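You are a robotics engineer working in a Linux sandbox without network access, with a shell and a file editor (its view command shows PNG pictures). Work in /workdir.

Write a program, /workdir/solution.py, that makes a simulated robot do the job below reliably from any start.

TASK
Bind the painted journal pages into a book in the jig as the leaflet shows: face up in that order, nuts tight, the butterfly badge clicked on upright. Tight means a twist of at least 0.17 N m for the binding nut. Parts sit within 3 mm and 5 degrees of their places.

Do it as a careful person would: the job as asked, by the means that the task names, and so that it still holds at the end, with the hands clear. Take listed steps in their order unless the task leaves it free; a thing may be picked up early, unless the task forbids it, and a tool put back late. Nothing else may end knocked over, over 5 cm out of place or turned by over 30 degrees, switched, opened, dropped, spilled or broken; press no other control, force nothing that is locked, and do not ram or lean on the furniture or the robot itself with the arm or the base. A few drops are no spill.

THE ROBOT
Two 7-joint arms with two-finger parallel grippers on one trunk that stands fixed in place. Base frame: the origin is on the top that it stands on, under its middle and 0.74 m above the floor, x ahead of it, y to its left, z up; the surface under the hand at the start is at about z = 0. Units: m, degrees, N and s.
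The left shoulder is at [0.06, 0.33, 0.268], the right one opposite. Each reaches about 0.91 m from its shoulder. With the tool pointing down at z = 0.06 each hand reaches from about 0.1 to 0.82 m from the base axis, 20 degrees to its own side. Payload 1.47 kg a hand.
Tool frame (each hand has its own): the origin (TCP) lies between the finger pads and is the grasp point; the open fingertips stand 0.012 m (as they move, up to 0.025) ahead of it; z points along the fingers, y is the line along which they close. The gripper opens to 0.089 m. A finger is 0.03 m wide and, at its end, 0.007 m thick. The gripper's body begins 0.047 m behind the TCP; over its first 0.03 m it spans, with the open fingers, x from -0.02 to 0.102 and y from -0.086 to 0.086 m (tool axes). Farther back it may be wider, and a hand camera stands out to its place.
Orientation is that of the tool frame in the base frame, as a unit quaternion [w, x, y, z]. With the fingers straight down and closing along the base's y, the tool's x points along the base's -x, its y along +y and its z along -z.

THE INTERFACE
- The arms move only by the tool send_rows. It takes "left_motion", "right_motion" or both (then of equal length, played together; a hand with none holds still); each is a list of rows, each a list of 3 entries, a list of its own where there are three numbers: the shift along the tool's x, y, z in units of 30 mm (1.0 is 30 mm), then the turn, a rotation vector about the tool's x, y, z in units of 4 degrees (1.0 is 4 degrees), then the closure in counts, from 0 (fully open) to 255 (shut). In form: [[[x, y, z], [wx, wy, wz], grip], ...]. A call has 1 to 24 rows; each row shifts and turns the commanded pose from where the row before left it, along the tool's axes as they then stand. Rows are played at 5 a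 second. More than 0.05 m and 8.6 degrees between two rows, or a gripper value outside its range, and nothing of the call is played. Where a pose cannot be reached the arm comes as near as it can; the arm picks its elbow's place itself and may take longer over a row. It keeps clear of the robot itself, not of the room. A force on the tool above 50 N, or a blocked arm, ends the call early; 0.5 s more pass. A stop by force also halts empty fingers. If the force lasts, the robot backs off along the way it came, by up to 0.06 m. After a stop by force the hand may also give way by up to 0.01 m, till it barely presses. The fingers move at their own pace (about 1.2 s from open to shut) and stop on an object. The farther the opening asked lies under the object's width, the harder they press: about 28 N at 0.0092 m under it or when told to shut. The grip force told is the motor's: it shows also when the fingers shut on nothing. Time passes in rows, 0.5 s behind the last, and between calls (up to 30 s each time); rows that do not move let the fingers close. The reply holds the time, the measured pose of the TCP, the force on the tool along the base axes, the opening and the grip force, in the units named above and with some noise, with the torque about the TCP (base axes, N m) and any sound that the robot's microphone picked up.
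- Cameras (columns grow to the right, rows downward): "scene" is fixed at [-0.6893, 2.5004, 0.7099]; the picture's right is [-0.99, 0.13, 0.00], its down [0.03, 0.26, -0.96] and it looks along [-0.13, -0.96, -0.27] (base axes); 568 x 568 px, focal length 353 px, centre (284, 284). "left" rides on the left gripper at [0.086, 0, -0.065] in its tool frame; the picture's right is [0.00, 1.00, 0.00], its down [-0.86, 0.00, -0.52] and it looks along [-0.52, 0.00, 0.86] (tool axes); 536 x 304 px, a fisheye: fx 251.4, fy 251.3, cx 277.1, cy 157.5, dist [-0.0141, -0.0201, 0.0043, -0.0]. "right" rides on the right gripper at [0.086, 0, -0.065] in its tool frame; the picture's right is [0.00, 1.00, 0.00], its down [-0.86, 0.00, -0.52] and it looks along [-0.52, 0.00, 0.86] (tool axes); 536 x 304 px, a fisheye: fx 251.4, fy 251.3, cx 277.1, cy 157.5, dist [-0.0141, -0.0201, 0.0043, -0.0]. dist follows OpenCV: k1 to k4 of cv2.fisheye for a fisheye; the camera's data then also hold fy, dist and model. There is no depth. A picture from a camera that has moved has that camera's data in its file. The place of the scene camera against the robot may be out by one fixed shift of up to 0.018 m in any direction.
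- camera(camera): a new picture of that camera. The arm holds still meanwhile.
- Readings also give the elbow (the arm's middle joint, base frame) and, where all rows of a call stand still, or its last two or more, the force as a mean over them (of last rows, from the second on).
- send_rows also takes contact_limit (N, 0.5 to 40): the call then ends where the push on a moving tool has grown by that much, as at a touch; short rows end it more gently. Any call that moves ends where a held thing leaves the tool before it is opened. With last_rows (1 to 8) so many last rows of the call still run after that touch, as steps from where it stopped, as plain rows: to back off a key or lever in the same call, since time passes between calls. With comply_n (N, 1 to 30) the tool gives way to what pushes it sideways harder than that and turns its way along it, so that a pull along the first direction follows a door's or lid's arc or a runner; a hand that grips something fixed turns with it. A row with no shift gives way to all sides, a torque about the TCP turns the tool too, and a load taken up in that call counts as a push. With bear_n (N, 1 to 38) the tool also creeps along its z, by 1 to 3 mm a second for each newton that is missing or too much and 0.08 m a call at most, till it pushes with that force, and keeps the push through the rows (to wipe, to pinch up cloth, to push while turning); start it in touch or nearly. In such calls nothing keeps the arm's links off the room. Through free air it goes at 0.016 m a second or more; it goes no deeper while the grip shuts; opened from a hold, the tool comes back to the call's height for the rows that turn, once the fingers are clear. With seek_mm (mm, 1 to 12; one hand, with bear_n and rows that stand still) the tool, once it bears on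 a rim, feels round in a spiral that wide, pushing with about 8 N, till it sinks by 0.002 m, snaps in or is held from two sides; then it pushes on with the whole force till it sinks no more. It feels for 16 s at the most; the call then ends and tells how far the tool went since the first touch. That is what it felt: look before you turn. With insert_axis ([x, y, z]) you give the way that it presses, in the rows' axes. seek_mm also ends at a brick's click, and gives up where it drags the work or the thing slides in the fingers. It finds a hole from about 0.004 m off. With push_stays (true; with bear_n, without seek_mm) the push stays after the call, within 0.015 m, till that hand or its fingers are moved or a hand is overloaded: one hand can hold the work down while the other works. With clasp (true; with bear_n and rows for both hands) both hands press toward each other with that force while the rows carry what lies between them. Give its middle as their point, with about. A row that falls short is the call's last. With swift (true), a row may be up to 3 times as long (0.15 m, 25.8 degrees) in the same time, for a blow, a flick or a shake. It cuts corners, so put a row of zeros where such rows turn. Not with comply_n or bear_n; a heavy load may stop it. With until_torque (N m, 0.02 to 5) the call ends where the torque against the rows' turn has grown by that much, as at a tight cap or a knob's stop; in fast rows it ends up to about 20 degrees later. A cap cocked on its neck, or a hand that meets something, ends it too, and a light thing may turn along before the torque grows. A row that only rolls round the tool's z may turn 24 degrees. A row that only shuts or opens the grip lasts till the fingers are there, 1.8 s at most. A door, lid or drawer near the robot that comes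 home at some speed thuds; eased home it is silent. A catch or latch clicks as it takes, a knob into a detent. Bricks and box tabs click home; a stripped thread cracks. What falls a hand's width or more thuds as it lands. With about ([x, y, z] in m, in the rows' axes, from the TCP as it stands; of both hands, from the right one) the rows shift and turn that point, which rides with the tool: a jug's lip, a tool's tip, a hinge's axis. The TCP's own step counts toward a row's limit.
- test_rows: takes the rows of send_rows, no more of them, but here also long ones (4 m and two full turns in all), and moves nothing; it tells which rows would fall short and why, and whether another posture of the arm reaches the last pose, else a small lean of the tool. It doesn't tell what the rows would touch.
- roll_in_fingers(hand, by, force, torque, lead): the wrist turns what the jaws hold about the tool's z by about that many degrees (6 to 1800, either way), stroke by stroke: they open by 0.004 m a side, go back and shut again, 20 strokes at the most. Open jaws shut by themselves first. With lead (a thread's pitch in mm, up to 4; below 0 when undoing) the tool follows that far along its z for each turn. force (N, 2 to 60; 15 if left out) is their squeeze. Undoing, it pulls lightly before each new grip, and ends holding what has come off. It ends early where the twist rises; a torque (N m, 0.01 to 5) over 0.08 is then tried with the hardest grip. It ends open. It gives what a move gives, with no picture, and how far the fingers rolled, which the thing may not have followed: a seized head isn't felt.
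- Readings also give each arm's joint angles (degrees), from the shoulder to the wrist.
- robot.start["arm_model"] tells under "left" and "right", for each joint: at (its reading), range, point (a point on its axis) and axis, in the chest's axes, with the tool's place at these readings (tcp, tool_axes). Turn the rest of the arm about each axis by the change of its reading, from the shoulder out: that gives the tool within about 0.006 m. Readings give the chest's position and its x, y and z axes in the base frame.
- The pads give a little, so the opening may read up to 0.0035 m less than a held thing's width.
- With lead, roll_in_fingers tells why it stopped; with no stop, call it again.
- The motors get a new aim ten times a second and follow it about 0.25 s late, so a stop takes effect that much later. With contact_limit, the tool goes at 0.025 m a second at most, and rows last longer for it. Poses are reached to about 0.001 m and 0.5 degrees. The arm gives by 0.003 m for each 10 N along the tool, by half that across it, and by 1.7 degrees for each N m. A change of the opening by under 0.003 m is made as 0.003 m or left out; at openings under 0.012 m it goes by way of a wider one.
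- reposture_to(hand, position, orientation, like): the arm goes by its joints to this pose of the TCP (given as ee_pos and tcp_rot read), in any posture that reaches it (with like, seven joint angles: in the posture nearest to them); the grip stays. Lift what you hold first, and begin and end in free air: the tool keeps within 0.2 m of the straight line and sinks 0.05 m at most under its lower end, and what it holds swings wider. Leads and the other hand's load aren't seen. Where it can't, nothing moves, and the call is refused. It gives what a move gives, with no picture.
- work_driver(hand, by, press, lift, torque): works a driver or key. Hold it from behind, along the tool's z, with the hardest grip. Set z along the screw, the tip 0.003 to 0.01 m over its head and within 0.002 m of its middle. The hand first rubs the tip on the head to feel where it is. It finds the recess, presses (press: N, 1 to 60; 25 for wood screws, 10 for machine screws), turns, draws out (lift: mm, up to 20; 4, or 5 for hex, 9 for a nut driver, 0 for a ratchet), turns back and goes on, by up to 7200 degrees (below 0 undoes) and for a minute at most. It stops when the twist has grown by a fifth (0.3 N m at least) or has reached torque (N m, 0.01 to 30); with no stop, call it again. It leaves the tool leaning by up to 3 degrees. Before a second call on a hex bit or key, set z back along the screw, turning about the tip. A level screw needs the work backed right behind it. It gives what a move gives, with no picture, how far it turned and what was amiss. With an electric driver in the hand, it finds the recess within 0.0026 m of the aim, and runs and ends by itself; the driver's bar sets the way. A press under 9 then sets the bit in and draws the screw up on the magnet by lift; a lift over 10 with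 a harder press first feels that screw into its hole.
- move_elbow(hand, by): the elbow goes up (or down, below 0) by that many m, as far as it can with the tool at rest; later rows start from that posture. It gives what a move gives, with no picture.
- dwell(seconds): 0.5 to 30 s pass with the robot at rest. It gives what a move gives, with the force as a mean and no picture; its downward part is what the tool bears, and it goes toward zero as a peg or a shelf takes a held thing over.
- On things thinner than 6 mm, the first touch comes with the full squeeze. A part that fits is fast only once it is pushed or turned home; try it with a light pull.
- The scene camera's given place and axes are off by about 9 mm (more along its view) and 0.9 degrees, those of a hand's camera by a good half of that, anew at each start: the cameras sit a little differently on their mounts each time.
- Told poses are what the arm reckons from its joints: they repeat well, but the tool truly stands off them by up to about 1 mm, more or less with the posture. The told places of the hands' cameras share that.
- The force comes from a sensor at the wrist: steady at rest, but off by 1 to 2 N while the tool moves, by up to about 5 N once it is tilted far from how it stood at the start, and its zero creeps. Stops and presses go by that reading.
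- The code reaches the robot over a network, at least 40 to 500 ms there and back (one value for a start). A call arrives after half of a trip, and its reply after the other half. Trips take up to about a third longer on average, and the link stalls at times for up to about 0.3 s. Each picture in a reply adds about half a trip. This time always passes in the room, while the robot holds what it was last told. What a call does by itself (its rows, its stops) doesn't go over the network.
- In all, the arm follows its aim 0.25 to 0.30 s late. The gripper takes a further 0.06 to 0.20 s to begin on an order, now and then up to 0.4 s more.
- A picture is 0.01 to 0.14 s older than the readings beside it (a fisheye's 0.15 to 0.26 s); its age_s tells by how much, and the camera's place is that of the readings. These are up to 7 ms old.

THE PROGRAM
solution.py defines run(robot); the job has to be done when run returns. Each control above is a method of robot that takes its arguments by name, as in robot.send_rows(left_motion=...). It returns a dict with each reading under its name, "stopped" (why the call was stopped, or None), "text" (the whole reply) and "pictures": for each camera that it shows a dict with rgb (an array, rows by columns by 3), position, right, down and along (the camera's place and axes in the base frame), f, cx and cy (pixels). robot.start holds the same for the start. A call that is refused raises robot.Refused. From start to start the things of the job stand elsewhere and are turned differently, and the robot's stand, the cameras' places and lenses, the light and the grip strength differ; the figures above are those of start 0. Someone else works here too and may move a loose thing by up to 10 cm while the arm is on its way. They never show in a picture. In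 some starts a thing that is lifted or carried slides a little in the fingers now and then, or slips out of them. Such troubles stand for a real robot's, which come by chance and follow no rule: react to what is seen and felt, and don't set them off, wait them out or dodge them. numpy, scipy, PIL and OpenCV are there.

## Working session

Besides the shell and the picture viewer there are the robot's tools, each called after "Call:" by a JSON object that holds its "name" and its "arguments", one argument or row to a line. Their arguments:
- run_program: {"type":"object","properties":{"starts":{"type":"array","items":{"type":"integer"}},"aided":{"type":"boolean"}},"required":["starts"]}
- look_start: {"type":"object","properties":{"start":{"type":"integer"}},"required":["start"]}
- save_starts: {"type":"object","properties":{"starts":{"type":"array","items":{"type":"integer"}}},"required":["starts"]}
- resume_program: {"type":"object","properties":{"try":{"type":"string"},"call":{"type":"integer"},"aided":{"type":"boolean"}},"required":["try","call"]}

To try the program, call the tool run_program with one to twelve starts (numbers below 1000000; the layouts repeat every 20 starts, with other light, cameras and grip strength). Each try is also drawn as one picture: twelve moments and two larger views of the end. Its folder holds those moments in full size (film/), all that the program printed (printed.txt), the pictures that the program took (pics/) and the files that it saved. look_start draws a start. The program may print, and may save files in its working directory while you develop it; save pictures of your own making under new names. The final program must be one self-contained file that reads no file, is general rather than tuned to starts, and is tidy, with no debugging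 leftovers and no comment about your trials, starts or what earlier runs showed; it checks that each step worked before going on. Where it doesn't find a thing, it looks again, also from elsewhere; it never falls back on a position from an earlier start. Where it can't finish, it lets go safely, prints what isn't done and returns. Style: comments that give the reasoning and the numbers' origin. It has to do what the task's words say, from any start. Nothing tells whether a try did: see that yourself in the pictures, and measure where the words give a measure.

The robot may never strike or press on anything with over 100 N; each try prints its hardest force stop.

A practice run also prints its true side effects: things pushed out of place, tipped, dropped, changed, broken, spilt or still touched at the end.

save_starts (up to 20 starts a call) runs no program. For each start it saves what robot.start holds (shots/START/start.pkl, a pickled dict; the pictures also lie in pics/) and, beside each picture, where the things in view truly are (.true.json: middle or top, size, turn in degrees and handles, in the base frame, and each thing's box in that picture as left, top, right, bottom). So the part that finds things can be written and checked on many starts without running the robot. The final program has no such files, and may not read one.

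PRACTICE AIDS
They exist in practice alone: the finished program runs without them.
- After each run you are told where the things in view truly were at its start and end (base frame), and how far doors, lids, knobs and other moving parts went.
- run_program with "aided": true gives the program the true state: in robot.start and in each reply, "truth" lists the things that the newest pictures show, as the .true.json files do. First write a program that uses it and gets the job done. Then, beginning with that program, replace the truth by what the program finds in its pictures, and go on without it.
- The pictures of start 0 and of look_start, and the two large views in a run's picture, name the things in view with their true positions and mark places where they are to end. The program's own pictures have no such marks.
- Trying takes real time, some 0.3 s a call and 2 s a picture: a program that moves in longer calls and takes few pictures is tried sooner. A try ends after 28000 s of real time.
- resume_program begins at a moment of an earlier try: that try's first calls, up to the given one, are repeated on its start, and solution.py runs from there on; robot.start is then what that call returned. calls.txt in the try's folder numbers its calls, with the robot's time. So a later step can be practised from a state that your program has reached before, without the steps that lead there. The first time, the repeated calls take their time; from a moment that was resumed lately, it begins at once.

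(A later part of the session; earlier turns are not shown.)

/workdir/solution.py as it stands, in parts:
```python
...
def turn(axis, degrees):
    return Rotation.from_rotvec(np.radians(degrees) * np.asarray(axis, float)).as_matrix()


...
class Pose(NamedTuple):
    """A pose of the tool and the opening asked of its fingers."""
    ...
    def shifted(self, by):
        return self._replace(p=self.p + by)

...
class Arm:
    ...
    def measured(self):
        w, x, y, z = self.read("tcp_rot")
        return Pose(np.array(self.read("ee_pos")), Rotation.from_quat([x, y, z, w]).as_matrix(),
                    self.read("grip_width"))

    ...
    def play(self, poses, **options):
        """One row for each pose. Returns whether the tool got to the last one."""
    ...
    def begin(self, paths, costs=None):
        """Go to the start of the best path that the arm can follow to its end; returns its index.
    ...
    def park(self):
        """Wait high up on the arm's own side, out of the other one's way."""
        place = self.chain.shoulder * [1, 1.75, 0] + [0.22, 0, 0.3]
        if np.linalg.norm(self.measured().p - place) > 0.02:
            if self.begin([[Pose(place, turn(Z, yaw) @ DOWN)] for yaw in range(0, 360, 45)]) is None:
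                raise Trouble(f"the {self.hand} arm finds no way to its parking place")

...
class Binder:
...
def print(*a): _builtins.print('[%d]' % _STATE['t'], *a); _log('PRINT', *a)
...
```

```bash
cd /workdir; ls runs | tail -8; for s in 0 4 7; do echo "== $s"; grep PRINT runs/023_start$s/log.txt | cut -c1-150; done; cat rdev.py; cat lg.sh; cat pdev.py
```

```text
021_start8
021_start9
022_start0
022_start4
022_start7
023_start0
023_start4
023_start7
== 0
  58  118.5 PRINT done: find the jig and the parts
  95  163.3 PRINT done: lay the red page on the posts
 130  207.3 PRINT   the holes of the yellow page do not come to rest over the posts
 154  230.9 PRINT done: lay the yellow page on the posts
 189  275.6 PRINT   the holes of the teal page do not come to rest over the posts
 221  305.0 PRINT done: lay the teal page on the posts
 267  359.8 PRINT done: lay the white page on the posts
 305  406.9 PRINT done: lay the front cover on the posts
 334  447.3 PRINT done: lay the spine strip on the posts
 345  460.5 PRINT   the right hand did not get where it was sent: stopped in row 5 (right hand): the held thing left the tool; the commanded pose is n
 373  507.4 PRINT   the nut does not sit on the post
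 387  667.7 PRINT done: tighten the far nut
 388  670.4 PRINT   neither hand can take the nut where it lies
 392  678.9 PRINT   neither hand can take the nut where it lies
 396  687.3 PRINT   neither hand can take the nut where it lies
 400  695.8 PRINT   neither hand can take the nut where it lies
 404  704.2 PRINT   neither hand can take the nut where it lies
 408  712.6 PRINT   neither hand can take the nut where it lies
 408  712.6 PRINT NOT done: tighten the near nut; click the badge on
== 4
  57  113.9 PRINT done: find the jig and the parts
  98  161.9 PRINT done: lay the red page on the posts
 132  207.2 PRINT done: lay the yellow page on the posts
 144  226.7 PRINT   the finger met something on its way under the teal page
 180  272.8 PRINT done: lay the teal page on the posts
 215  316.0 PRINT   the holes of the white page do not come to rest over the posts
 239  338.8 PRINT done: lay the white page on the posts
 278  387.7 PRINT done: lay the front cover on the posts
 307  435.9 PRINT   the spine strip does not lie flat on the posts
 314  442.4 PRINT   the spine strip is not where it was last seen
 350  517.8 PRINT   the spine strip no longer shows where it was
 357  524.2 PRINT   the spine strip no longer shows where it was
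 364  530.6 PRINT   the spine strip no longer shows where it was
 371  540.2 PRINT   the spine strip no longer shows where it was
 371  540.2 PRINT NOT done: lay the spine strip on the posts; tighten the far nut; tighten the near nut; click the badge on
== 7
  58  121.2 PRINT done: find the jig and the parts
 103  178.3 PRINT done: lay the red page on the posts
 138  224.6 PRINT   the holes of the yellow page do not come to rest over the posts
 161  249.7 PRINT done: lay the yellow page on the posts
 199  304.4 PRINT done: lay the teal page on the posts
 234  350.8 PRINT   the holes of the white page do not come to rest over the posts
 258  377.7 PRINT done: lay the white page on the posts
 292  426.4 PRINT done: lay the front cover on the posts
 307  444.8 PRINT   the left hand has no way to take the spine strip
 328  464.3 PRINT   the left hand has no way to take the spine strip
 349  483.9 PRINT   the left hand has no way to take the spine strip
 370  503.6 PRINT   the left hand has no way to take the spine strip
 385  520.2 PRINT   the left hand has no way to take the spine strip
 406  540.1 PRINT   the left hand has no way to take the spine strip
 406  540.1 PRINT NOT done: lay the spine strip on the posts; tighten the far nut; tighten the near nut; click the badge on
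import pickle,glob,sys,types,json,time
exec(''.join(open(f).read() for f in sorted(glob.glob('/workdir/src/*.py'))))
np.set_printoptions(precision=4,suppress=True,linewidth=190)
exec(open('/workdir/vdev.py').read().split("def sid(f)")[1].split('\n',1)[1].replace('def cal(','def _cal('))
class Run:
    def __init__(s,run,start):
        s.D=pickle.load(open(f'/workdir/runs/{run:03d}_start{start}/data.pkl','rb')); s.pics=s.D['pics']
        s.b=Binder(types.SimpleNamespace(start=s.D['start'])); s.arms=dict(left=s.b.left,right=s.b.right)
        if s.D['jig']: s.b.bench.jig=Frame(*s.D['jig']); s.b.book={s.arms[h]:Frame(*f) for h,f in s.D['book'].items() if f}; s.b.bench.bound=[Part('back cover',level(s.D['jig'][0],.032))]
    def view(s,k):
        e=s.pics[k]; s.b.left.readings.update(e['readings'])
        for h,a in s.arms.items(): a.lens.offset=(e if e['lens'][h].any() else s.pics[-1])['lens'][h]
        v=View(e['pic'],s.arms[e['hand']]); v.tool=s.arms[e['hand']].measured(); v.truth=e['truth']; v.who=e['who']; return v
def tr(v,name): return [t for t in v.truth if name in t['name']]
def edges_img(v,outline,F,reach=2,sc=2.5):
    local,target,across,w,free=find_edges(v,outline,F,v.lens.offset,reach); px=v.project(F.point(local))
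    big=cv2.resize(np.clip(v.rgb*(.6+.4*v.free[...,None]),0,255).astype(np.uint8),None,fx=sc,fy=sc,interpolation=cv2.INTER_CUBIC)
    for p,t,ww,f in zip(px,target,w,free):
        if not f: continue
        q=lambda p:tuple(int(round(x)) for x in (p+.5)*sc-.5)
        cv2.circle(big,q(p),1,(0,255,0),-1)
        if ww>.3: cv2.line(big,q(p),q(p+(t-p)*6),(0,0,255),1)
    return big
# usage: lg.sh run start from to  (call numbers) [width]
awk -v a=$3 -v b=$4 '$1>=a && $1<=b' runs/$1_start$2/log.txt | sed 's/the commanded pose.*//; s/  */ /g' | cut -c1-${5:-190}
import pickle,glob,sys,types,json,time
exec(''.join(open(f).read() for f in sorted(glob.glob('/workdir/src/*.py'))))
np.set_printoptions(precision=3,suppress=True,linewidth=190)
class Fake:
    class Refused(Exception): pass
    def __init__(s,n): s.start=pickle.load(open(f'/workdir/shots/{n}/start.pkl','rb'))
    def reposture_to(s,hand,position,orientation,like): return {hand+'_ee_pos':position,hand+'_tcp_rot':orientation,hand+'_joint angles':like,'stopped':None}
    def test_rows(s,**k): return {'text':''}
def setup(n):
    b=Binder(Fake(n)); T={}
    for c in ['scene','left','right']:
        for t in json.load(open(f'/workdir/shots/{n}/pics/000_{c}.true.json'))['things']: T[(t['name'],tuple(t['centre']))]=t
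    T=list(T.values()); J=np.array([t for t in T if t['name']=='binding board'][0]['centre'])-[.045,0,0]
    B=b.bench; B.jig=level(J,REST_TOP); B.bound=[Part('back cover',level(J,.032))]; b.book={a:level(J,POST_TOP) for a in (b.left,b.right)}
    for t in T:
        nm=[k for k in list(SHEETS)[1:]+[STRIP,NUT,BADGE] if k.split()[0] in t['name']]
        if nm:
            nm=nm[0]; z=REST_TOP+SHEETS[nm][1] if nm in SHEETS else .024 if nm==STRIP else (.011 if t['foot_top_z'][0]<.005 else .02)
            p=Part(nm,level(t['centre'],z,t['yaw']+90)); B.loose.append(p); B.note_rests(p)
    b.left.park(); b.right.park()
    return b
```

View /workdir/start0/pics/000_scene.png

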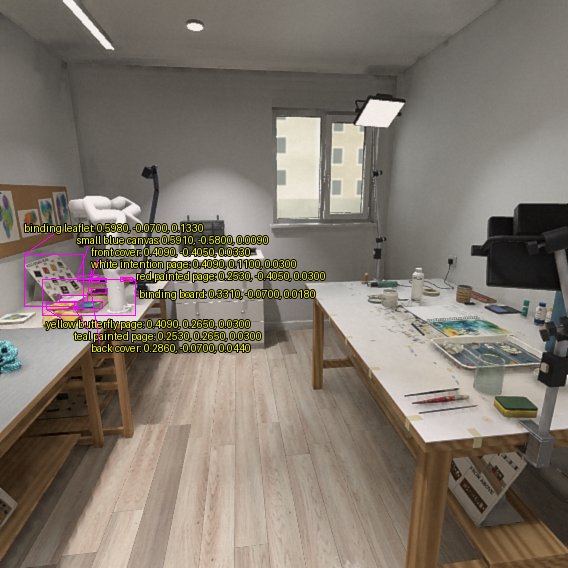

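```bash
cd /workdir; sh lg.sh 023 0 96 154 200
```

```text
 96 167.0 examine<take_sheet repost l [0.2802, 0.5772, 0.2992] w 0.0889 F [-0.3, -0.5, 0.0] [-50, -29, 1, 132, 0, 77, -94] 
 97 169.7 examine<take_sheet repost r [0.4073, 0.2074, 0.1407] w 0.0121 F [0.2, 0.0, 0.0] [56, 27, -2, 100, 20, 38, -50] 
 98 171.5 examine<take_sheet send_r r [0.4072, 0.2071, 0.1404] w 0.0889 F [-0.1, -0.1, -0.1] 
 100 172.6 examine<take_sheet camera right #24
 100 172.6 fit examine<take_sheet [0.4095 0.2653 0.0315] y-2.9 tilt0.0 sh0.94 | TRUE yellow [0.409, 0.265, 0.03] y-93.0 t0 z[0.029, 0.032]
 101 175.2 take_sheet<bind_sheet repost r [0.4304, 0.1828, 0.1222] w 0.0889 F [0.2, 0.1, 0.0] [49, 25, 3, 112, 65, 23, -2] 
 104 176.4 check_still_there<take_sheet camera right #25
 104 176.4 fit check_still_there<take_sheet [0.4086 0.2657 0.0315] y-3.0 tilt0.0 sh0.92 | TRUE yellow [0.409, 0.265, 0.03] y-93.0 t0 z[0.029, 0.032]
 105 178.8 take_sheet<bind_sheet send_r r [0.4309, 0.1826, 0.0728] w 0.0281 F [0.0, 0.2, 0.0] 
 106 181.0 take_sheet<bind_sheet send_r r {'contact_limit': 5} [0.4316, 0.2053, 0.0446] w 0.0281 F [0.1, 0.1, 0.0] 
 107 182.2 take_sheet<bind_sheet send_r r [0.4308, 0.2051, 0.0751] w 0.0281 F [0.0, -0.4, -0.2] 
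 108 183.6 take_sheet<bind_sheet send_r r [0.432, 0.2051, 0.0753] w 0.0027 F [0.2, 0.3, 0.4] 
 109 184.8 take_sheet<bind_sheet send_r r [0.4316, 0.2046, 0.1352] w 0.0023 F [0.1, 0.1, -0.6] 
 110 188.6 thread_sheet<bind_sheet send_r r [0.3412, -0.1928, 0.1307] w 0.0023 F [0.4, 0.3, -0.2] 
 111 192.2 go_to_lookout<thread_sheet repost l [0.2861, 0.0388, 0.0834] w 0.0889 F [-0.4, 0.1, 0.5] [50, -10, 2, 159, 48, 19, -83] 
 112 193.4 thread_sheet<bind_sheet send_r r [0.3108, -0.1412, 0.0979] w 0.0023 F [0.0, 0.3, -0.1] 
 114 194.5 see_held_sheet<thread_sheet camera left #26
 114 194.5 fit see_held_sheet<thread_sheet [ 0.284 -0.0691 0.0868] y0.1 tilt11.5 sh0.26 | TRUE yellow [0.284, -0.065, 0.084] y-89.0 t10 z[0.072, 0.097]
 114 194.5 fit see_held_sheet<thread_sheet [ 0.2841 -0.0643 0.086 ] y0.9 tilt9.9 sh0.95 | TRUE yellow [0.284, -0.065, 0.084] y-89.0 t10 z[0.072, 0.097]
 114 194.5 fit see_held_sheet<thread_sheet [ 0.2839 -0.0469 0.0829] y0.8 tilt10.0 sh0.33 
 114 194.5 fit see_held_sheet<thread_sheet [ 0.2839 -0.0868 0.0903] y1.1 tilt10.2 sh0.54 
 115 195.7 thread_sheet<bind_sheet send_r r [0.3121, -0.1455, 0.0881] w 0.0023 F [0.0, -0.2, -0.5] 
 116 197.0 thread_sheet<bind_sheet send_r r [0.312, -0.1453, 0.0881] w 0.0023 F [0.0, 0.2, -0.1] 
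 118 198.1 see_held_sheet<thread_sheet camera left #27
 118 198.1 fit see_held_sheet<thread_sheet [ 0.2858 -0.0677 0.0756] y0.2 tilt10.2 sh0.95 | TRUE yellow [0.286, -0.069, 0.074] y-90.0 t10 z[0.061, 0.086]
 119 199.1 thread_sheet<bind_sheet send_r r [0.312, -0.1453, 0.0881] w 0.0023 F [-0.1, 0.2, 0.1] 
 120 200.1 thread_sheet<bind_sheet send_r r [0.3128, -0.1466, 0.0877] w 0.0023 F [0.2, 0.3, 0.0] 
 122 201.2 see_held_sheet<thread_sheet camera left #28
 122 201.2 fit see_held_sheet<thread_sheet [ 0.2867 -0.0688 0.0755] y0.2 tilt10.2 sh0.94 | TRUE yellow [0.287, -0.07, 0.074] y-90.0 t10 z[0.061, 0.086]
 123 202.1 thread_sheet<bind_sheet send_r r [0.3118, -0.1462, 0.0876] w 0.0023 F [0.3, 0.0, -0.1] 
 124 203.1 thread_sheet<bind_sheet send_r r [0.313, -0.1451, 0.0875] w 0.0023 F [0.2, 0.2, -0.4] 
 126 204.2 see_held_sheet<thread_sheet camera left #29
 126 204.2 fit see_held_sheet<thread_sheet [ 0.2867 -0.0678 0.0753] y0.2 tilt10.3 sh0.94 | TRUE yellow [0.287, -0.069, 0.074] y-90.0 t10 z[0.061, 0.086]
 127 205.2 thread_sheet<bind_sheet send_r r [0.3131, -0.1453, 0.0874] w 0.0023 F [0.2, -0.2, -0.4] 
 128 206.2 thread_sheet<bind_sheet send_r r [0.312, -0.1455, 0.0872] w 0.0023 F [0.3, 0.0, -0.5] 
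 130 207.3 see_held_sheet<thread_sheet camera left #30
 130 207.3 fit see_held_sheet<thread_sheet [ 0.2857 -0.0677 0.0759] y0.1 tilt9.7 sh0.93 | TRUE yellow [0.286, -0.069, 0.074] y-90.0 t10 z[0.062, 0.087]
 130 207.3 PRINT the holes of the yellow page do not come to rest over the posts
 131 208.5 make_safe send_r l [0.2867, 0.0388, 0.1051] w 0.0889 F [-0.6, -0.1, 0.0] 
 132 209.5 make_safe send_r r [0.3117, -0.1456, 0.104] w 0.0023 F [0.2, 0.4, -0.2] 
 133 210.7 thread_sheet<bind_sheet send_r r [0.3425, -0.1971, 0.13] w 0.0023 F [0.1, -0.1, -0.3] 
 134 211.7 go_to_lookout<thread_sheet repost l [0.287, 0.0387, 0.0829] w 0.0889 F [-0.6, -0.3, 0.3] [50, -9, 2, 159, 48, 19, -83] 
 136 212.8 thread_sheet<bind_sheet camera left #31
 136 212.8 fit thread_sheet<bind_sheet [ 0.2864 -0.0688 0.06 ] y0.4 tilt0.0 sh0.79 | TRUE back c [0.286, -0.07, 0.044] y-90.0 t0 z[0.029, 0.06]
 137 214.1 thread_sheet<bind_sheet send_r r [0.3128, -0.1451, 0.0982] w 0.0023 F [0.2, 0.0, -0.1] 
 139 215.2 see_held_sheet<thread_sheet camera left #32
 139 215.2 fit see_held_sheet<thread_sheet [ 0.2886 -0.0689 0.0868] y3.1 tilt9.3 sh0.14 | TRUE yellow [0.289, -0.064, 0.083] y-93.0 t11 z[0.07, 0.096]
 139 215.2 fit see_held_sheet<thread_sheet [ 0.2896 -0.0635 0.0852] y-2.8 tilt10.3 sh0.94 | TRUE yellow [0.289, -0.064, 0.083] y-93.0 t11 z[0.07, 0.096]
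 139 215.2 fit see_held_sheet<thread_sheet [ 0.2905 -0.0449 0.0817] y-3.0 tilt10.4 sh0.36 
 139 215.2 fit see_held_sheet<thread_sheet [ 0.2881 -0.0861 0.0879] y-2.7 tilt10.3 sh0.51 
 140 216.5 thread_sheet<bind_sheet send_r r [0.3143, -0.149, 0.0881] w 0.0023 F [0.0, 0.0, -0.4] 
 141 217.5 thread_sheet<bind_sheet send_r r [0.3145, -0.1491, 0.0891] w 0.0023 F [0.3, 0.2, -0.4] 
 143 218.6 see_held_sheet<thread_sheet camera left #33
 143 218.6 fit see_held_sheet<thread_sheet [ 0.2864 -0.0681 0.0761] y0.2 tilt10.3 sh0.93 | TRUE yellow [0.287, -0.069, 0.075] y-90.0 t10 z[0.062, 0.087]
 144 220.6 thread_sheet<bind_sheet send_r r {'contact_limit': 5} [0.3143, -0.1491, 0.0781] w 0.0023 F [0.0, 0.0, -0.1] 
 146 221.7 see_held_sheet<thread_sheet camera left #34
 146 221.7 fit see_held_sheet<thread_sheet [ 0.2864 -0.068 0.0651] y0.2 tilt10.4 sh0.85 | TRUE yellow [0.286, -0.069, 0.064] y-90.0 t10 z[0.051, 0.076]
 147 223.4 thread_sheet<bind_sheet send_r r {'contact_limit': 5} [0.3146, -0.1494, 0.0701] w 0.0023 F [0.0, 0.0, -0.4] 
 148 225.0 release_sheet<bind_sheet send_r r [0.3146, -0.1494, 0.0701] w 0.0121 F [0.4, -0.1, 0.0] 
 149 226.2 release_sheet<bind_sheet send_r r {'contact_limit': 5} [0.3139, -0.1471, 0.0663] w 0.0121 F [0.3, -0.3, -0.3] 
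 150 227.8 release_sheet<bind_sheet send_r r {'contact_limit': 5} [0.3145, -0.1718, 0.0665] w 0.0121 F [0.1, 0.2, -0.2] 
 151 229.0 release_sheet<bind_sheet send_r r [0.3144, -0.1869, 0.1463] w 0.0121 F [0.3, -0.2, 0.2] 
 152 229.8 go_to_lookout<sheet_lies_at repost l [0.2867, 0.0389, 0.0829] w 0.0889 F [-0.7, -0.4, 0.3] [50, -9, 2, 159, 48, 19, -83] 
 154 230.9 sheet_lies_at<bind_sheet camera left #35
 154 230.9 fit sheet_lies_at<bind_sheet [ 0.2861 -0.0687 0.0372] y0.1 tilt0.3 sh0.88 | TRUE red pa [0.286, -0.07, 0.033] y-90.0 t0 z[0.032, 0.035]
 154 230.9 PRINT done: lay the yellow page on the posts
```

```bash
cd /workdir; sh lg.sh 023 0 305 396 230
```

```text
 305 406.9 sheet_lies_at<bind_sheet camera left #65
 305 406.9 fit sheet_lies_at<bind_sheet [ 0.2864 -0.0687 0.045 ] y0.1 tilt0.6 sh0.78 | TRUE white [0.286, -0.069, 0.041] y-90.0 t0 z[0.039, 0.042]
 305 406.9 PRINT done: lay the front cover on the posts
 306 409.8 able_arm<fetch repost l [0.2791, 0.5781, 0.301] w 0.0889 F [0.3, -0.4, 0.6] [-50, -29, 1, 132, 1, 77, -94] 
 307 412.7 examine<fetch repost r [0.3173, -0.2683, 0.094] w 0.0121 F [0.0, -0.2, -0.4] [4, -14, 1, 154, 14, 57, -155] 
 308 414.7 examine<fetch send_r r [0.3173, -0.2685, 0.0939] w 0.0889 F [0.2, 0.0, -0.6] 
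 310 415.8 examine<fetch camera right #66
 310 415.8 fit examine<fetch [ 0.2666 -0.2397 0.024 ] y-0.0 tilt0.0 sh0.88 | TRUE spine [0.266, -0.24, 0.022] y-90.0 t0 z[0.019, 0.024]
 311 415.8 carry<fetch reposture_to REFUSED it found no way there; nothing moved
 312 418.4 carry<fetch repost r [0.3174, -0.2685, 0.1736] w 0.0889 F [-0.1, 0.0, -0.7] [4, -24, 0, 148, 12, 72, -151] 
 313 418.4 carry<fetch reposture_to REFUSED it found no way there; nothing moved
 314 420.4 carry<fetch repost r [0.2665, -0.2394, 0.0818] w 0.0889 F [0.1, -0.1, -0.4] [61, -49, -49, 173, -45, 54, -125] 
 317 421.6 check_still_there<carry camera right #67
 318 423.7 carry<fetch send_r r [0.2661, -0.2398, 0.0604] w 0.0359 F [0.2, 0.0, -0.3] 
 319 425.3 carry<fetch send_r r {'contact_limit': 5} [0.2666, -0.2399, 0.0454] w 0.0359 F [0.0, -0.2, -0.1] 
 320 426.7 carry<fetch send_r r [0.2666, -0.2399, 0.0453] w 0.0199 F [0.1, -0.1, -0.3] 
 321 428.1 carry<fetch send_r r [0.2662, -0.2395, 0.1052] w 0.0199 F [0.1, 0.1, -0.5] 
 322 431.3 carry<fetch send_r r [0.2864, -0.018, 0.1051] w 0.0199 F [-0.1, 0.1, -0.3] 
 323 433.1 bind_strip send_r r [0.2865, -0.0477, 0.0904] w 0.0199 F [-0.1, 0.1, -0.6] 
 325 434.2 see_held_part<bind_strip camera right #68
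 325 434.2 fit see_held_part<bind_strip [ 0.2864 -0.0479 0.0694] y0.1 tilt0.4 sh0.83 | TRUE spine [0.286, -0.048, 0.067] y-90.0 t0 z[0.064, 0.069]
 325 434.2 fit see_held_part<bind_strip [ 0.2864 -0.0479 0.0694] y0.1 tilt0.3 sh0.83 | TRUE spine [0.286, -0.048, 0.067] y-90.0 t0 z[0.064, 0.069]
 325 434.2 fit see_held_part<bind_strip [ 0.2865 -0.0479 0.0693] y0.1 tilt0.4 sh0.85 | TRUE spine [0.286, -0.048, 0.067] y-90.0 t0 z[0.064, 0.069]
 325 434.2 fit see_held_part<bind_strip [ 0.2883 -0.0479 0.0687] y0.1 tilt0.6 sh0.64 | TRUE spine [0.286, -0.048, 0.067] y-90.0 t0 z[0.064, 0.069]
 325 434.2 fit see_held_part<bind_strip [ 0.2928 -0.048 0.0695] y-0.1 tilt0.1 sh0.33 | TRUE spine [0.286, -0.048, 0.067] y-90.0 t0 z[0.064, 0.069]
 325 434.2 fit see_held_part<bind_strip [ 0.2865 -0.0479 0.0693] y0.1 tilt0.5 sh0.85 | TRUE spine [0.286, -0.048, 0.067] y-90.0 t0 z[0.064, 0.069]
 325 434.2 fit see_held_part<bind_strip [ 0.2851 -0.0479 0.0699] y0.1 tilt0.5 sh0.61 | TRUE spine [0.286, -0.048, 0.067] y-90.0 t0 z[0.064, 0.069]
 325 434.2 fit see_held_part<bind_strip [ 0.2864 -0.0479 0.0695] y0.1 tilt0.4 sh0.85 | TRUE spine [0.286, -0.048, 0.067] y-90.0 t0 z[0.064, 0.069]
 325 434.2 fit see_held_part<bind_strip [ 0.2839 -0.0477 0.0681] y0.3 tilt1.2 sh0.40 | TRUE spine [0.286, -0.048, 0.067] y-90.0 t0 z[0.064, 0.069]
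 325 434.2 fit bind_strip [ 0.2858 -0.0694 0.06 ] y0.1 tilt0.0 sh0.94 | TRUE front [0.286, -0.07, 0.045] y-90.0 t0 z[0.042, 0.049]
 326 435.9 bind_strip send_r r [0.2863, -0.0167, 0.0897] w 0.0199 F [0.2, -0.2, -0.5] 
 327 436.9 bind_strip send_r r [0.2864, -0.0169, 0.0898] w 0.0199 F [0.0, 0.0, -0.5] 
 328 439.9 bind_strip send_r r {'contact_limit': 5} [0.2861, -0.0171, 0.0722] w 0.0199 F [0.0, -0.2, -0.3] 
 329 440.9 let_go<bind_strip send_r r [0.2861, -0.0171, 0.0722] w 0.032 F [0.1, -0.2, -0.3] 
 330 442.1 let_go<bind_strip send_r r [0.2857, -0.0174, 0.1119] w 0.032 F [0.0, -0.1, -0.5] 
 331 444.4 seen_at<bind_strip repost r [0.3158, -0.0676, 0.0996] w 0.032 F [0.4, -0.1, -0.3] [38, -7, 0, 150, 33, 39, -109] 
 332 446.2 seen_at<bind_strip send_r r [0.3157, -0.0676, 0.0995] w 0.0885 F [0.1, -0.2, -0.5] 
 334 447.3 seen_at<bind_strip camera right #69
 334 447.3 fit seen_at<bind_strip [ 0.2855 -0.0171 0.0499] y0.0 tilt0.0 sh0.79 | TRUE spine [0.285, -0.017, 0.047] y-90.0 t0 z[0.045, 0.05]
 334 447.3 PRINT done: lay the spine strip on the posts
 335 449.3 examine<fetch repost r [0.3023, 0.1394, 0.0895] w 0.0885 F [-0.1, 0.0, -0.4] [52, 18, 7, 122, 28, 34, -85] 
 337 450.4 examine<fetch camera right #70
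 337 450.4 fit examine<fetch [0.2736 0.1882 0.02 ] y0.0 tilt0.0 sh0.90 | TRUE bindin [0.273, 0.188, 0.015] y-111.0 t0 z[0.009, 0.02]
 338 452.6 carry<fetch repost r [0.2741, 0.188, 0.0723] w 0.0885 F [0.0, -0.4, -0.4] [66, 28, 2, 106, -1, 46, -82] 
 341 453.8 check_still_there<carry camera right #71
 342 455.9 carry<fetch send_r r [0.2738, 0.1877, 0.0506] w 0.0406 F [0.2, 0.0, -0.3] 
 343 457.5 carry<fetch send_r r {'contact_limit': 5} [0.2739, 0.1879, 0.0359] w 0.0406 F [0.1, 0.0, -0.7] 
 344 458.9 carry<fetch send_r r [0.2739, 0.188, 0.0359] w 0.0238 F [0.1, 0.1, -0.2] 
 345 460.5 carry<fetch send_r r [0.2736, 0.1882, 0.1046] w 0.0 F [-0.1, -0.4, -0.3] ['stopped in row 5 (right hand): the held thing left the tool; 
 345 460.5 PRINT the right hand did not get where it was sent: stopped in row 5 (right hand): the held thing left the tool; 
 346 462.7 seen_at<bind_nut repost r [0.381, -0.0179, 0.1166] w 0.0 F [0.1, 0.0, -0.6] [37, 16, 2, 115, 13, 66, -149] 
 347 464.7 seen_at<bind_nut send_r r [0.3812, -0.0179, 0.1165] w 0.0889 F [0.0, -0.1, -0.6] 
 349 465.8 seen_at<bind_nut camera right #72
 350 467.9 examine<fetch repost r [0.3323, 0.1889, 0.0886] w 0.0889 F [0.0, -0.3, -0.8] [56, 40, 1, 84, 17, 69, -132] 
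 352 469.0 examine<fetch camera right #73
 352 469.0 fit examine<fetch [0.2735 0.1863 0.02 ] y0.0 tilt0.0 sh0.93 | TRUE bindin [0.273, 0.186, 0.015] y-98.0 t0 z[0.009, 0.02]
 353 472.7 carry<fetch repost r [0.2735, 0.1866, 0.0721] w 0.0889 F [-0.1, -0.1, -0.6] [67, 28, 1, 106, -1, 46, -22] 
 356 473.9 check_still_there<carry camera right #74
 357 476.0 carry<fetch send_r r [0.2733, 0.1862, 0.051] w 0.0402 F [0.2, 0.0, -0.6] 
 358 477.6 carry<fetch send_r r {'contact_limit': 5} [0.2738, 0.1863, 0.0361] w 0.0402 F [0.0, -0.1, -0.5] 
 359 479.0 carry<fetch send_r r [0.2738, 0.1862, 0.0359] w 0.0238 F [-0.1, -0.1, -0.3] 
 360 480.6 carry<fetch send_r r [0.2737, 0.1866, 0.1055] w 0.0238 F [0.4, 0.0, -1.2] 
 361 483.1 carry<fetch send_r r [0.3228, -0.0175, 0.1048] w 0.0238 F [0.1, -0.2, -0.9] 
 362 483.9 start_nut<bind_nut send_r r [0.3229, -0.0167, 0.0954] w 0.0238 F [0.0, 0.1, -0.8] 
 364 485.0 see_held_part<start_nut camera right #75
 364 485.0 fit see_held_part<start_nut [ 0.3234 -0.0167 0.0806] y0.0 tilt1.0 sh0.86 | TRUE bindin [0.323, -0.017, 0.074] y-98.0 t0 z[0.069, 0.08]
 364 485.0 fit see_held_part<start_nut [ 0.3234 -0.0162 0.0812] y0.0 tilt0.3 sh0.86 | TRUE bindin [0.323, -0.017, 0.074] y-98.0 t0 z[0.069, 0.08]
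 364 485.0 fit see_held_part<start_nut [ 0.3232 -0.0186 0.0787] y0.0 tilt1.1 sh0.55 | TRUE bindin [0.323, -0.017, 0.074] y-98.0 t0 z[0.069, 0.08]
 364 485.0 fit see_held_part<start_nut [ 0.3234 -0.0169 0.0804] y0.0 tilt1.3 sh0.86 | TRUE bindin [0.323, -0.017, 0.074] y-98.0 t0 z[0.069, 0.08]
 364 485.0 fit see_held_part<start_nut [ 0.3234 -0.0163 0.081 ] y0.0 tilt0.6 sh0.92 | TRUE bindin [0.323, -0.017, 0.074] y-98.0 t0 z[0.069, 0.08]
 364 485.0 fit see_held_part<start_nut [ 0.3234 -0.0174 0.0798] y0.0 tilt2.1 sh0.92 | TRUE bindin [0.323, -0.017, 0.074] y-98.0 t0 z[0.069, 0.08]
 364 485.0 fit see_held_part<start_nut [ 0.3187 -0.0155 0.0794] y0.0 tilt0.3 sh0.18 | TRUE bindin [0.323, -0.017, 0.074] y-98.0 t0 z[0.069, 0.08]
 364 485.0 fit see_held_part<start_nut [ 0.3234 -0.016 0.0814] y0.0 tilt0.3 sh0.86 | TRUE bindin [0.323, -0.017, 0.074] y-98.0 t0 z[0.069, 0.08]
 364 485.0 fit see_held_part<start_nut [ 0.3237 -0.0146 0.0751] y0.0 tilt0.2 sh0.34 | TRUE bindin [0.323, -0.017, 0.074] y-98.0 t0 z[0.069, 0.08]
 365 486.1 start_nut<bind_nut send_r r [0.3222, -0.0163, 0.0896] w 0.0238 F [0.1, -0.1, -0.8] 
 366 487.1 start_nut<bind_nut send_r r [0.3224, -0.0168, 0.0892] w 0.0238 F [0.2, 0.0, -0.9] 
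 367 499.9 start_nut<bind_nut send_r r {'bear_n': 6, 'seek_mm': 4} [0.3228, -0.0171, 0.0817] w 0.023 F [-0.4, 0.1, 0.5] ['the right tool went since the first touch: [0.0004, -0.0003, -0.0005]', 'stopped in row 3 (right hand): it s
 368 501.1 let_go<start_nut send_r r [0.3228, -0.0171, 0.0817] w 0.0355 F [-0.1, -0.2, -0.4] 
 369 502.3 let_go<start_nut send_r r [0.3224, -0.0166, 0.1215] w 0.0355 F [0.2, 0.1, -0.5] 
 370 504.5 seen_at<bind_nut repost r [0.3518, -0.0684, 0.1163] w 0.0355 F [-0.1, -0.1, -0.6] [34, -5, 0, 144, 30, 43, -108] 
 371 506.3 seen_at<bind_nut send_r r [0.3519, -0.0681, 0.1171] w 0.0889 F [-0.3, -0.2, -0.6] 
 373 507.4 seen_at<bind_nut camera right #76
 373 507.4 PRINT the nut does not sit on the post
 375 508.8 seen_at<bind_nut camera right #77
 375 508.8 fit seen_at<bind_nut [ 0.323 -0.0168 0.0695] y0.0 tilt0.0 sh1.00 | TRUE bindin [0.323, -0.017, 0.061] y-103.0 t0 z[0.056, 0.067]
 376 511.2 bind_nut repost r [0.3218, -0.0175, 0.1232] w 0.0889 F [0.0, -0.3, -0.7] [38, -3, 12, 139, 1, 44, -41] 
 378 513.1 bind_nut send_r r [0.323, -0.0172, 0.0981] w 0.0398 F [0.1, -0.5, -0.3] 
 379 514.7 bind_nut send_r r {'contact_limit': 5} [0.3225, -0.0177, 0.0832] w 0.0398 F [0.2, 0.1, -0.3] 
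 380 577.4 bind_nut roll_i r [0.3224, -0.018, 0.0787] w 0.0355 F [0.1, 0.2, -0.3] [33, 4, 16, 140, -2, 37, 151] ['fingers rolled: 1090.0', 'strokes: 7']
 381 637.7 bind_nut roll_i r [0.3227, -0.0174, 0.0753] w 0.0355 F [0.1, 0.2, -0.5] [32, 4, 17, 141, -2, 36, 152] ['fingers rolled: 900.0', 'strokes: 6']
 382 662.2 bind_nut roll_i r [0.3225, -0.0178, 0.075] w 0.0355 F [0.2, 0.1, -0.5] [29, 4, 20, 141, -2, 35, 91] ['fingers rolled: 134.0', 'strokes: 3', 'stopped: the twist at the wrist rose to the torque asked for']
 383 663.4 bind_nut send_r r [0.3221, -0.0176, 0.1147] w 0.0355 F [0.2, 0.3, -0.7] 
 384 665.0 seen_at<bind_nut repost r [0.2715, 0.0124, 0.1106] w 0.0355 F [0.3, 0.2, -0.2] [37, 0, 30, 139, -27, 47, 117] 
 385 666.6 seen_at<bind_nut send_r r [0.2722, 0.0124, 0.1106] w 0.0889 F [0.3, 0.3, 0.0] 
 387 667.7 seen_at<bind_nut camera right #78
 387 667.7 fit seen_at<bind_nut [ 0.3228 -0.0177 0.0641] y0.0 tilt0.0 sh1.00 | TRUE bindin [0.322, -0.018, 0.055] y-112.0 t0 z[0.05, 0.061]
 387 667.7 PRINT done: tighten the far nut
 388 670.4 able_arm<fetch repost r [0.2798, -0.5768, 0.2999] w 0.0889 F [0.3, 0.4, -0.4] [-48, -29, 0, 132, 0, 77, 132] 
 388 670.4 PRINT neither hand can take the nut where it lies
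 389 674.4 seen_at<bind_nut repost r [0.221, 0.0333, 0.1168] w 0.0889 F [0.2, 0.4, -0.4] [71, 6, 2, 129, -17, 61, 144] 
 391 675.5 seen_at<bind_nut camera right #79
 392 678.9 able_arm<fetch repost r [0.2797, -0.577, 0.2999] w 0.0889 F [0.4, 0.2, -0.6] [-49, -29, 0, 132, 0, 77, 132] 
 392 678.9 PRINT neither hand can take the nut where it lies
 393 682.9 seen_at<bind_nut repost r [0.2212, 0.0335, 0.1169] w 0.0889 F [0.1, 0.5, -0.2] [70, 6, 4, 129, -17, 61, 144] 
 395 684.0 seen_at<bind_nut camera right #80
 396 687.3 able_arm<fetch repost r [0.2802, -0.5768, 0.3] w 0.0889 F [0.2, 0.2, -0.6] [-48, -29, 0, 132, 0, 77, 132] 
 396 687.3 PRINT neither hand can take the nut where it lies
```

```bash
cd /workdir; cat src/*.py > solution.py; cat >> solution.py <<'EOF'

def run(robot):
    b=Binder(robot); a=b.right; b.left.park()
    P=Pose(np.array([.312,-.145,.15]), turn(X,-10)@np.array([-X,Z,Y]).T, 0.0)
    print(a.begin([[P]]))
    def go(d,n=1):
        a.play([P.shifted(np.array(d)*1e-3)]*n); return np.round((a.measured().p-P.p)*1e3,1).tolist()
    for ax in (0,1):
        out=[]
        for s in [0,.3,.6,.9,1.2,1.5,1.8,1.5,1.2,.9,.6,.3,0,0,0]:
            out.append((s,go(np.eye(3)[ax]*s)))
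        print(ax,' '.join('%s:%s'%(s,' '.join(map(str,m))) +' |' for s,m in out))
    for d in ([0,0,8],[0,0,8],[0,0,8],[5,0,8],[5,0,8],[-5,0,8],[-5,0,8],[0,5,8],[0,-5,8]):
        go(d); print(d,go([0,0,0]),go([0,0,0],3),go([0,0,-5]),go([0,0,-10]))
EOF
```

```text
(no output)
```

Call:
{"name": "run_program", "arguments": {
  "starts": [0],
  "aided": true
}}

```text
start 0: the program ran to its end; ended at 72 s after 77 calls; force stops 0; side effects: none; picture: runs/024_start0/film.png
truly, at the start (base frame, m): red painted page middle [0.253, -0.405, 0.03], turned -86.0 degrees; yellow butterfly page middle [0.409, 0.265, 0.03], turned -93.0 degrees; teal painted page middle [0.253, 0.265, 0.03], turned -88.0 degrees; white intention page middle [0.409, 0.11, 0.03], turned -95.0 degrees; front cover middle [0.409, -0.405, 0.033], turned -87.0 degrees; spine strip middle [0.266, -0.24, 0.022], turned -90.0 degrees; binding nut middle [0.219, 0.174, 0.015], turned -76.0 degrees; binding nut middle [0.273, 0.188, 0.015], turned -111.0 degrees; butterfly badge middle [0.395, 0.022, 0.015], turned -145.0 degrees; small blue canvas middle [0.591, -0.58, 0.009], turned -86.0 degrees; back cover middle [0.286, -0.07, 0.044], turned -90.0 degrees; binding board middle [0.331, -0.07, 0.018], turned -90.0 degrees; binding leaflet middle [0.598, -0.07, 0.133], turned -90.0 degrees
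truly, at the end (base frame, m): red painted page middle [0.253, -0.405, 0.03], turned -86.0 degrees; yellow butterfly page middle [0.409, 0.265, 0.03], turned -93.0 degrees; teal painted page middle [0.253, 0.265, 0.03], turned -88.0 degrees; white intention page middle [0.409, 0.11, 0.03], turned -95.0 degrees; front cover middle [0.409, -0.405, 0.033], turned -87.0 degrees; spine strip middle [0.266, -0.24, 0.022], turned -90.0 degrees; binding nut middle [0.219, 0.174, 0.015], turned -76.0 degrees; binding nut middle [0.273, 0.188, 0.015], turned -111.0 degrees; butterfly badge middle [0.395, 0.022, 0.015], turned -145.0 degrees; back cover middle [0.286, -0.07, 0.044], turned -90.0 degrees; binding board middle [0.331, -0.07, 0.018], turned -90.0 degrees; binding leaflet middle [0.598, -0.07, 0.133], turned -90.0 degrees; yellow brush cloth middle [0.311, 0.477, 0.021], its own corners [[0.232, 0.393, 0.004], [0.315, 0.458, 0.001], [0.359, 0.563, 0.001], [0.201, 0.465, 0.001]], 23% lying open
0
0 0:0.1 0.0 0.0 | 0.3:0.1 0.0 0.0 | 0.6:0.1 0.0 0.0 | 0.9:1.3 0.2 0.0 | 1.2:1.3 0.2 0.0 | 1.5:1.3 0.2 0.0 | 1.8:1.3 0.2 0.0 | 1.5:1.3 0.2 0.0 | 1.2:1.3 0.2 0.0 | 0.9:1.3 0.2 0.0 | 0.6:0.4 0.1 0.0 | 0.3:0.4 0.0 0.1 | 0:0.3 0.0 0.0 | 0:0.4 0.0 0.1 | 0:0.4 0.0 0.1 |
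1 0:0.4 0.0 0.1 | 0.3:0.4 0.0 0.0 | 0.6:0.4 0.0 0.1 | 0.9:0.5 1.1 -0.1 | 1.2:0.5 1.0 -0.1 | 1.5:0.5 1.0 -0.1 | 1.8:-0.6 2.1 -0.2 | 1.5:-0.6 2.0 -0.2 | 1.2:0.7 0.9 -0.4 | 0.9:0.6 0.9 -0.4 | 0.6:0.6 0.9 -0.4 | 0.3:0.4 -0.1 -0.3 | 0:0.4 0.0 -0.3 | 0:0.4 0.0 -0.3 | 0:0.4 0.0 -0.3 |
[0, 0, 8] [-0.1, 0.1, -0.5] [-0.2, 0.1, -0.4] [-0.1, -0.1, -4.4] [-0.2, 0.0, -9.6]
[0, 0, 8] [-0.1, -0.1, -0.1] [-0.3, -0.1, -0.2] [0.4, -0.1, -5.1] [0.2, -0.1, -10.3]
[0, 0, 8] [-0.1, -0.1, 0.1] [-0.2, 0.0, 0.2] [-0.3, 0.0, -5.3] [-0.3, 0.0, -9.9]
[5, 0, 8] [0.0, 0.1, -0.3] [-0.2, 0.3, -0.3] [-0.4, 0.4, -5.0] [-0.3, 0.2, -9.9]
[5, 0, 8] [0.4, 0.4, 0.0] [0.1, 0.5, 0.0] [0.0, 0.5, -5.1] [0.2, 0.4, -9.8]
[-5, 0, 8] [0.0, 0.4, -0.4] [-0.2, 0.4, -0.3] [-0.1, 0.4, -5.4] [-0.3, 0.2, -9.7]
[-5, 0, 8] [-0.4, 0.4, -0.3] [-0.7, 0.4, -0.3] [-0.2, 0.5, -5.4] [-0.4, 0.4, -10.5]
[0, 5, 8] [0.0, 0.7, -0.1] [-0.5, 0.6, -0.4] [-0.7, 0.4, -5.1] [-0.6, 0.7, -10.2]
[0, -5, 8] [0.0, 1.1, -0.1] [-0.2, 1.0, 0.0] [-0.1, 0.9, -4.6] [-0.1, 0.7, -9.9]
```

```bash
cd /workdir; sh lg.sh 023 4 133 152 200; echo; sh lg.sh 023 4 296 318 170 | grep -v "fit see_held"; echo;  sh lg.sh 023 7 293 328 200
```

```text
 133 209.5 examine<take_sheet repost l [0.2799, 0.5785, 0.3002] w 0.0888 F [0.0, -0.5, 0.1] [-49, -29, 0, 132, 0, 77, -94] 
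 134 211.8 examine<take_sheet repost r [0.2817, 0.2661, 0.1417] w 0.0118 F [-1.8, -0.2, -0.1] [63, 29, 3, 96, 21, 45, -68] 
 135 214.5 examine<take_sheet send_r r [0.2815, 0.2655, 0.1411] w 0.0888 F [-1.4, 0.0, 0.0] 
 137 215.6 examine<take_sheet camera right #31
 137 215.6 fit examine<take_sheet [0.2521 0.3166 0.0315] y2.6 tilt0.0 sh0.73 | TRUE teal p [0.253, 0.315, 0.03] y-88.0 t0 z[0.029, 0.032]
 138 219.7 take_sheet<bind_sheet repost r [0.2811, 0.2265, 0.1127] w 0.0888 F [-2.6, 0.8, -0.4] [62, 21, 4, 121, 120, 25, -51] 
 141 220.8 check_still_there<take_sheet camera right #32
 141 220.8 fit check_still_there<take_sheet [0.25 0.3185 0.0315] y2.1 tilt0.0 sh0.83 | TRUE teal p [0.253, 0.315, 0.03] y-88.0 t0 z[0.029, 0.032]
 142 223.1 take_sheet<bind_sheet send_r r [0.282, 0.2264, 0.0629] w 0.0252 F [-2.5, 0.5, -0.4] 
 143 225.7 take_sheet<bind_sheet send_r r {'contact_limit': 5} [0.2799, 0.2548, 0.042] w 0.0252 F [-2.9, 0.7, 0.0] ["stopped in row 8 (right hand): the force on the tool changed by as much as was aske
 144 226.7 take_sheet<bind_sheet send_r r [0.281, 0.2263, 0.0632] w 0.0252 F [-2.7, 1.0, -0.3] 
 144 226.7 PRINT the finger met something on its way under the teal page
 145 228.1 make_safe send_r r [0.2815, 0.2267, 0.1054] w 0.0252 F [-2.7, 0.9, -0.7] 
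 146 231.1 examine<take_sheet repost r [0.2523, 0.258, 0.1406] w 0.0252 F [-0.8, 0.5, -0.1] [70, 22, 1, 109, 12, 30, -29] 
 147 233.1 examine<take_sheet send_r r [0.2523, 0.2583, 0.1409] w 0.0888 F [-1.0, 0.5, -0.2] 
 149 234.2 examine<take_sheet camera right #33
 149 234.2 fit examine<take_sheet [0.2524 0.3168 0.0315] y2.7 tilt0.0 sh0.75 | TRUE teal p [0.253, 0.315, 0.03] y-88.0 t0 z[0.029, 0.032]
 150 238.4 take_sheet<bind_sheet repost r [0.2819, 0.2265, 0.1135] w 0.0888 F [-2.4, 1.1, -0.5] [62, 21, 4, 121, 120, 25, -50] 

 296 413.1 see_held_part<bind_strip camera right #61
 296 413.1 fit bind_strip [ 0.2858 -0.0184 0.06 ] y0.2 tilt0.0 sh0.99 | TRUE front [0.286, -0.02, 0.045] y-90.0 t0 z[0.042, 0.049]
 297 414.5 bind_strip send_r r [0.285, 0.0328, 0.0894] w 0.02 F [0.1, -0.1, -0.1] 
 298 415.5 bind_strip send_r r [0.2852, 0.0341, 0.0894] w 0.02 F [-0.1, 0.1, -0.1] 
 299 418.6 bind_strip send_r r {'contact_limit': 5} [0.285, 0.0344, 0.0747] w 0.02 F [-0.2, -0.2, -0.3] ["stopped in row 13 (right hand): the force on the tool changed by
 300 428.1 bind_strip send_r r {'bear_n': 5, 'seek_mm': 3} [0.2842, 0.0349, 0.0707] w 0.02 F [-0.1, -0.2, 0.5] ['the right tool went since the first touch: [-0.0013, 0.00
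 301 429.3 let_go<bind_strip send_r r [0.2842, 0.0349, 0.0706] w 0.0318 F [0.0, 0.3, -0.1] 
 302 430.5 let_go<bind_strip send_r r [0.2846, 0.0351, 0.1106] w 0.0318 F [-0.1, 0.4, -0.2] 
 303 431.6 seen_at<bind_strip repost r [0.2842, 0.0351, 0.1902] w 0.0318 F [-0.1, 0.6, 0.4] [100, -7, -41, 129, -6, 56, 63] 
 304 433.3 seen_at<bind_strip repost r [0.2266, 0.0344, 0.0991] w 0.0318 F [1.3, 1.1, -0.1] [73, -3, -1, 146, -34, 36, 100] 
 305 434.9 seen_at<bind_strip send_r r [0.2266, 0.0343, 0.0992] w 0.0888 F [1.2, 1.0, -0.1] 
 307 435.9 seen_at<bind_strip camera right #62
 307 435.9 PRINT the spine strip does not lie flat on the posts
 308 436.9 make_safe send_r r [0.2267, 0.0338, 0.1045] w 0.0888 F [1.3, 0.7, -0.4] 
 309 437.9 examine<fetch repost r [0.2258, 0.0353, 0.1196] w 0.0888 F [1.3, 1.1, -0.3] [74, -6, -1, 145, -32, 39, 97] 
 311 439.0 examine<fetch camera right #63
 312 441.3 examine<fetch repost r [0.174, -0.0145, 0.1199] w 0.0888 F [1.7, 0.7, -0.2] [76, -18, 3, 156, -29, 41, 101] 
 314 442.4 examine<fetch camera right #64
 314 442.4 PRINT the spine strip is not where it was last seen
 315 446.9 take_survey<known repost r [0.2799, -0.578, 0.3003] w 0.0888 F [0.0, 0.1, -0.1] [-49, -29, 0, 132, 0, 77, 86] 
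 316 450.0 take_survey<known repost l [0.3001, 0.1906, 0.2402] w 0.0888 F [-0.3, 0.7, -0.5] [26, -35, -1, 146, 6, 75, -131] 
 318 451.0 take_survey<known camera left #65

 293 430.0 able_arm<fetch repost l [0.2793, 0.578, 0.2996] w 0.0887 F [-0.5, 0.3, -0.5] [-47, -29, -1, 132, 0, 76, -48] 
 294 432.2 able_arm<fetch repost r [0.2795, -0.5776, 0.3004] w 0.0119 F [-0.3, -0.1, -0.2] [-47, -29, -1, 132, 0, 77, -48] 
 295 435.8 examine<fetch repost l [0.1888, -0.0224, 0.4331] w 0.0887 F [-0.3, 0.1, 0.3] [68, -25, 2, 110, 1, 85, -38] 
 296 438.0 examine<fetch repost l [0.2149, -0.2291, 0.0929] w 0.0887 F [-0.2, 0.6, 0.4] [67, 21, 7, 120, 10, 20, -25] 
 298 439.1 examine<fetch camera left #63
 298 439.1 fit examine<fetch [ 0.2156 -0.2894 0.024 ] y0.1 tilt0.0 sh0.64 | TRUE spine [0.216, -0.29, 0.022] y-90.0 t0 z[0.019, 0.024]
 299 439.1 carry<fetch reposture_to REFUSED it found no way there; nothing moved
 300 441.9 carry<fetch repost l [0.2155, -0.2296, 0.1732] w 0.0887 F [-0.2, 0.3, -0.3] [67, 13, 7, 117, 8, 31, -23] 
 301 441.9 carry<fetch reposture_to REFUSED it found no way there; nothing moved
 302 441.9 carry<fetch reposture_to REFUSED it found no way there; nothing moved
 303 441.9 carry<fetch reposture_to REFUSED it found no way there; nothing moved
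 304 441.9 carry<fetch reposture_to REFUSED it found no way there; nothing moved
 305 441.9 carry<fetch reposture_to REFUSED it found no way there; nothing moved
 306 444.8 carry<fetch repost l [0.2929, 0.0352, 0.433] w 0.0887 F [-0.2, 0.5, -0.1] [51, -25, 0, 110, 0, 85, 34] 
 307 444.8 carry<fetch reposture_to REFUSED it found no way there; nothing moved
 307 444.8 PRINT the left hand has no way to take the spine strip
 308 447.9 able_arm<fetch repost l [0.2792, 0.5779, 0.3001] w 0.0887 F [0.2, 0.2, 0.0] [-47, -29, -2, 132, -1, 77, 42] 
 309 451.3 examine<fetch repost l [0.1624, -0.0315, 0.4328] w 0.0887 F [-0.1, 0.5, 0.0] [71, -25, 2, 110, 1, 85, 38] 
 310 451.3 examine<fetch reposture_to REFUSED it found no way there; nothing moved
 311 453.7 examine<fetch repost l [0.2157, -0.2305, 0.0926] w 0.0887 F [-0.2, 1.2, -0.7] [68, 22, 6, 120, 10, 20, -26] 
 313 454.9 examine<fetch camera left #64
 313 454.9 fit examine<fetch [ 0.2159 -0.2895 0.024 ] y0.0 tilt0.0 sh0.73 | TRUE spine [0.216, -0.29, 0.022] y-90.0 t0 z[0.019, 0.024]
 314 454.9 carry<fetch reposture_to REFUSED it found no way there; nothing moved
 315 457.8 carry<fetch repost l [0.2152, -0.2305, 0.1737] w 0.0887 F [-0.1, 0.1, 0.5] [67, 13, 6, 117, 8, 31, -23] 
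 316 457.8 carry<fetch reposture_to REFUSED it found no way there; nothing moved
 317 457.8 carry<fetch reposture_to REFUSED it found no way there; nothing moved
 318 457.8 carry<fetch reposture_to REFUSED it found no way there; nothing moved
 319 457.8 carry<fetch reposture_to REFUSED it found no way there; nothing moved
 320 457.8 carry<fetch reposture_to REFUSED it found no way there; nothing moved
 321 460.8 carry<fetch repost l [0.2932, 0.0355, 0.4336] w 0.0887 F [-0.3, 0.4, -0.1] [52, -25, 0, 110, 0, 85, 34] 
 322 460.8 carry<fetch reposture_to REFUSED it found no way there; nothing moved
 323 460.8 carry<fetch reposture_to REFUSED it found no way there; nothing moved
 324 462.4 carry<fetch repost l [0.2933, 0.0351, 0.5131] w 0.0887 F [0.3, 0.3, -0.3] [51, -18, 0, 90, 0, 98, 34] 
 325 462.4 carry<fetch reposture_to REFUSED it found no way there; nothing moved
 326 462.4 carry<fetch reposture_to REFUSED it found no way there; nothing moved
 327 464.3 carry<fetch repost l [0.2925, 0.0348, 0.5926] w 0.0887 F [-0.2, 0.6, -0.2] [50, -7, 1, 62, 0, 114, 34] 
 328 464.3 carry<fetch reposture_to REFUSED it found no way there; nothing moved
 328 464.3 PRINT the left hand has no way to take the spine strip
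```

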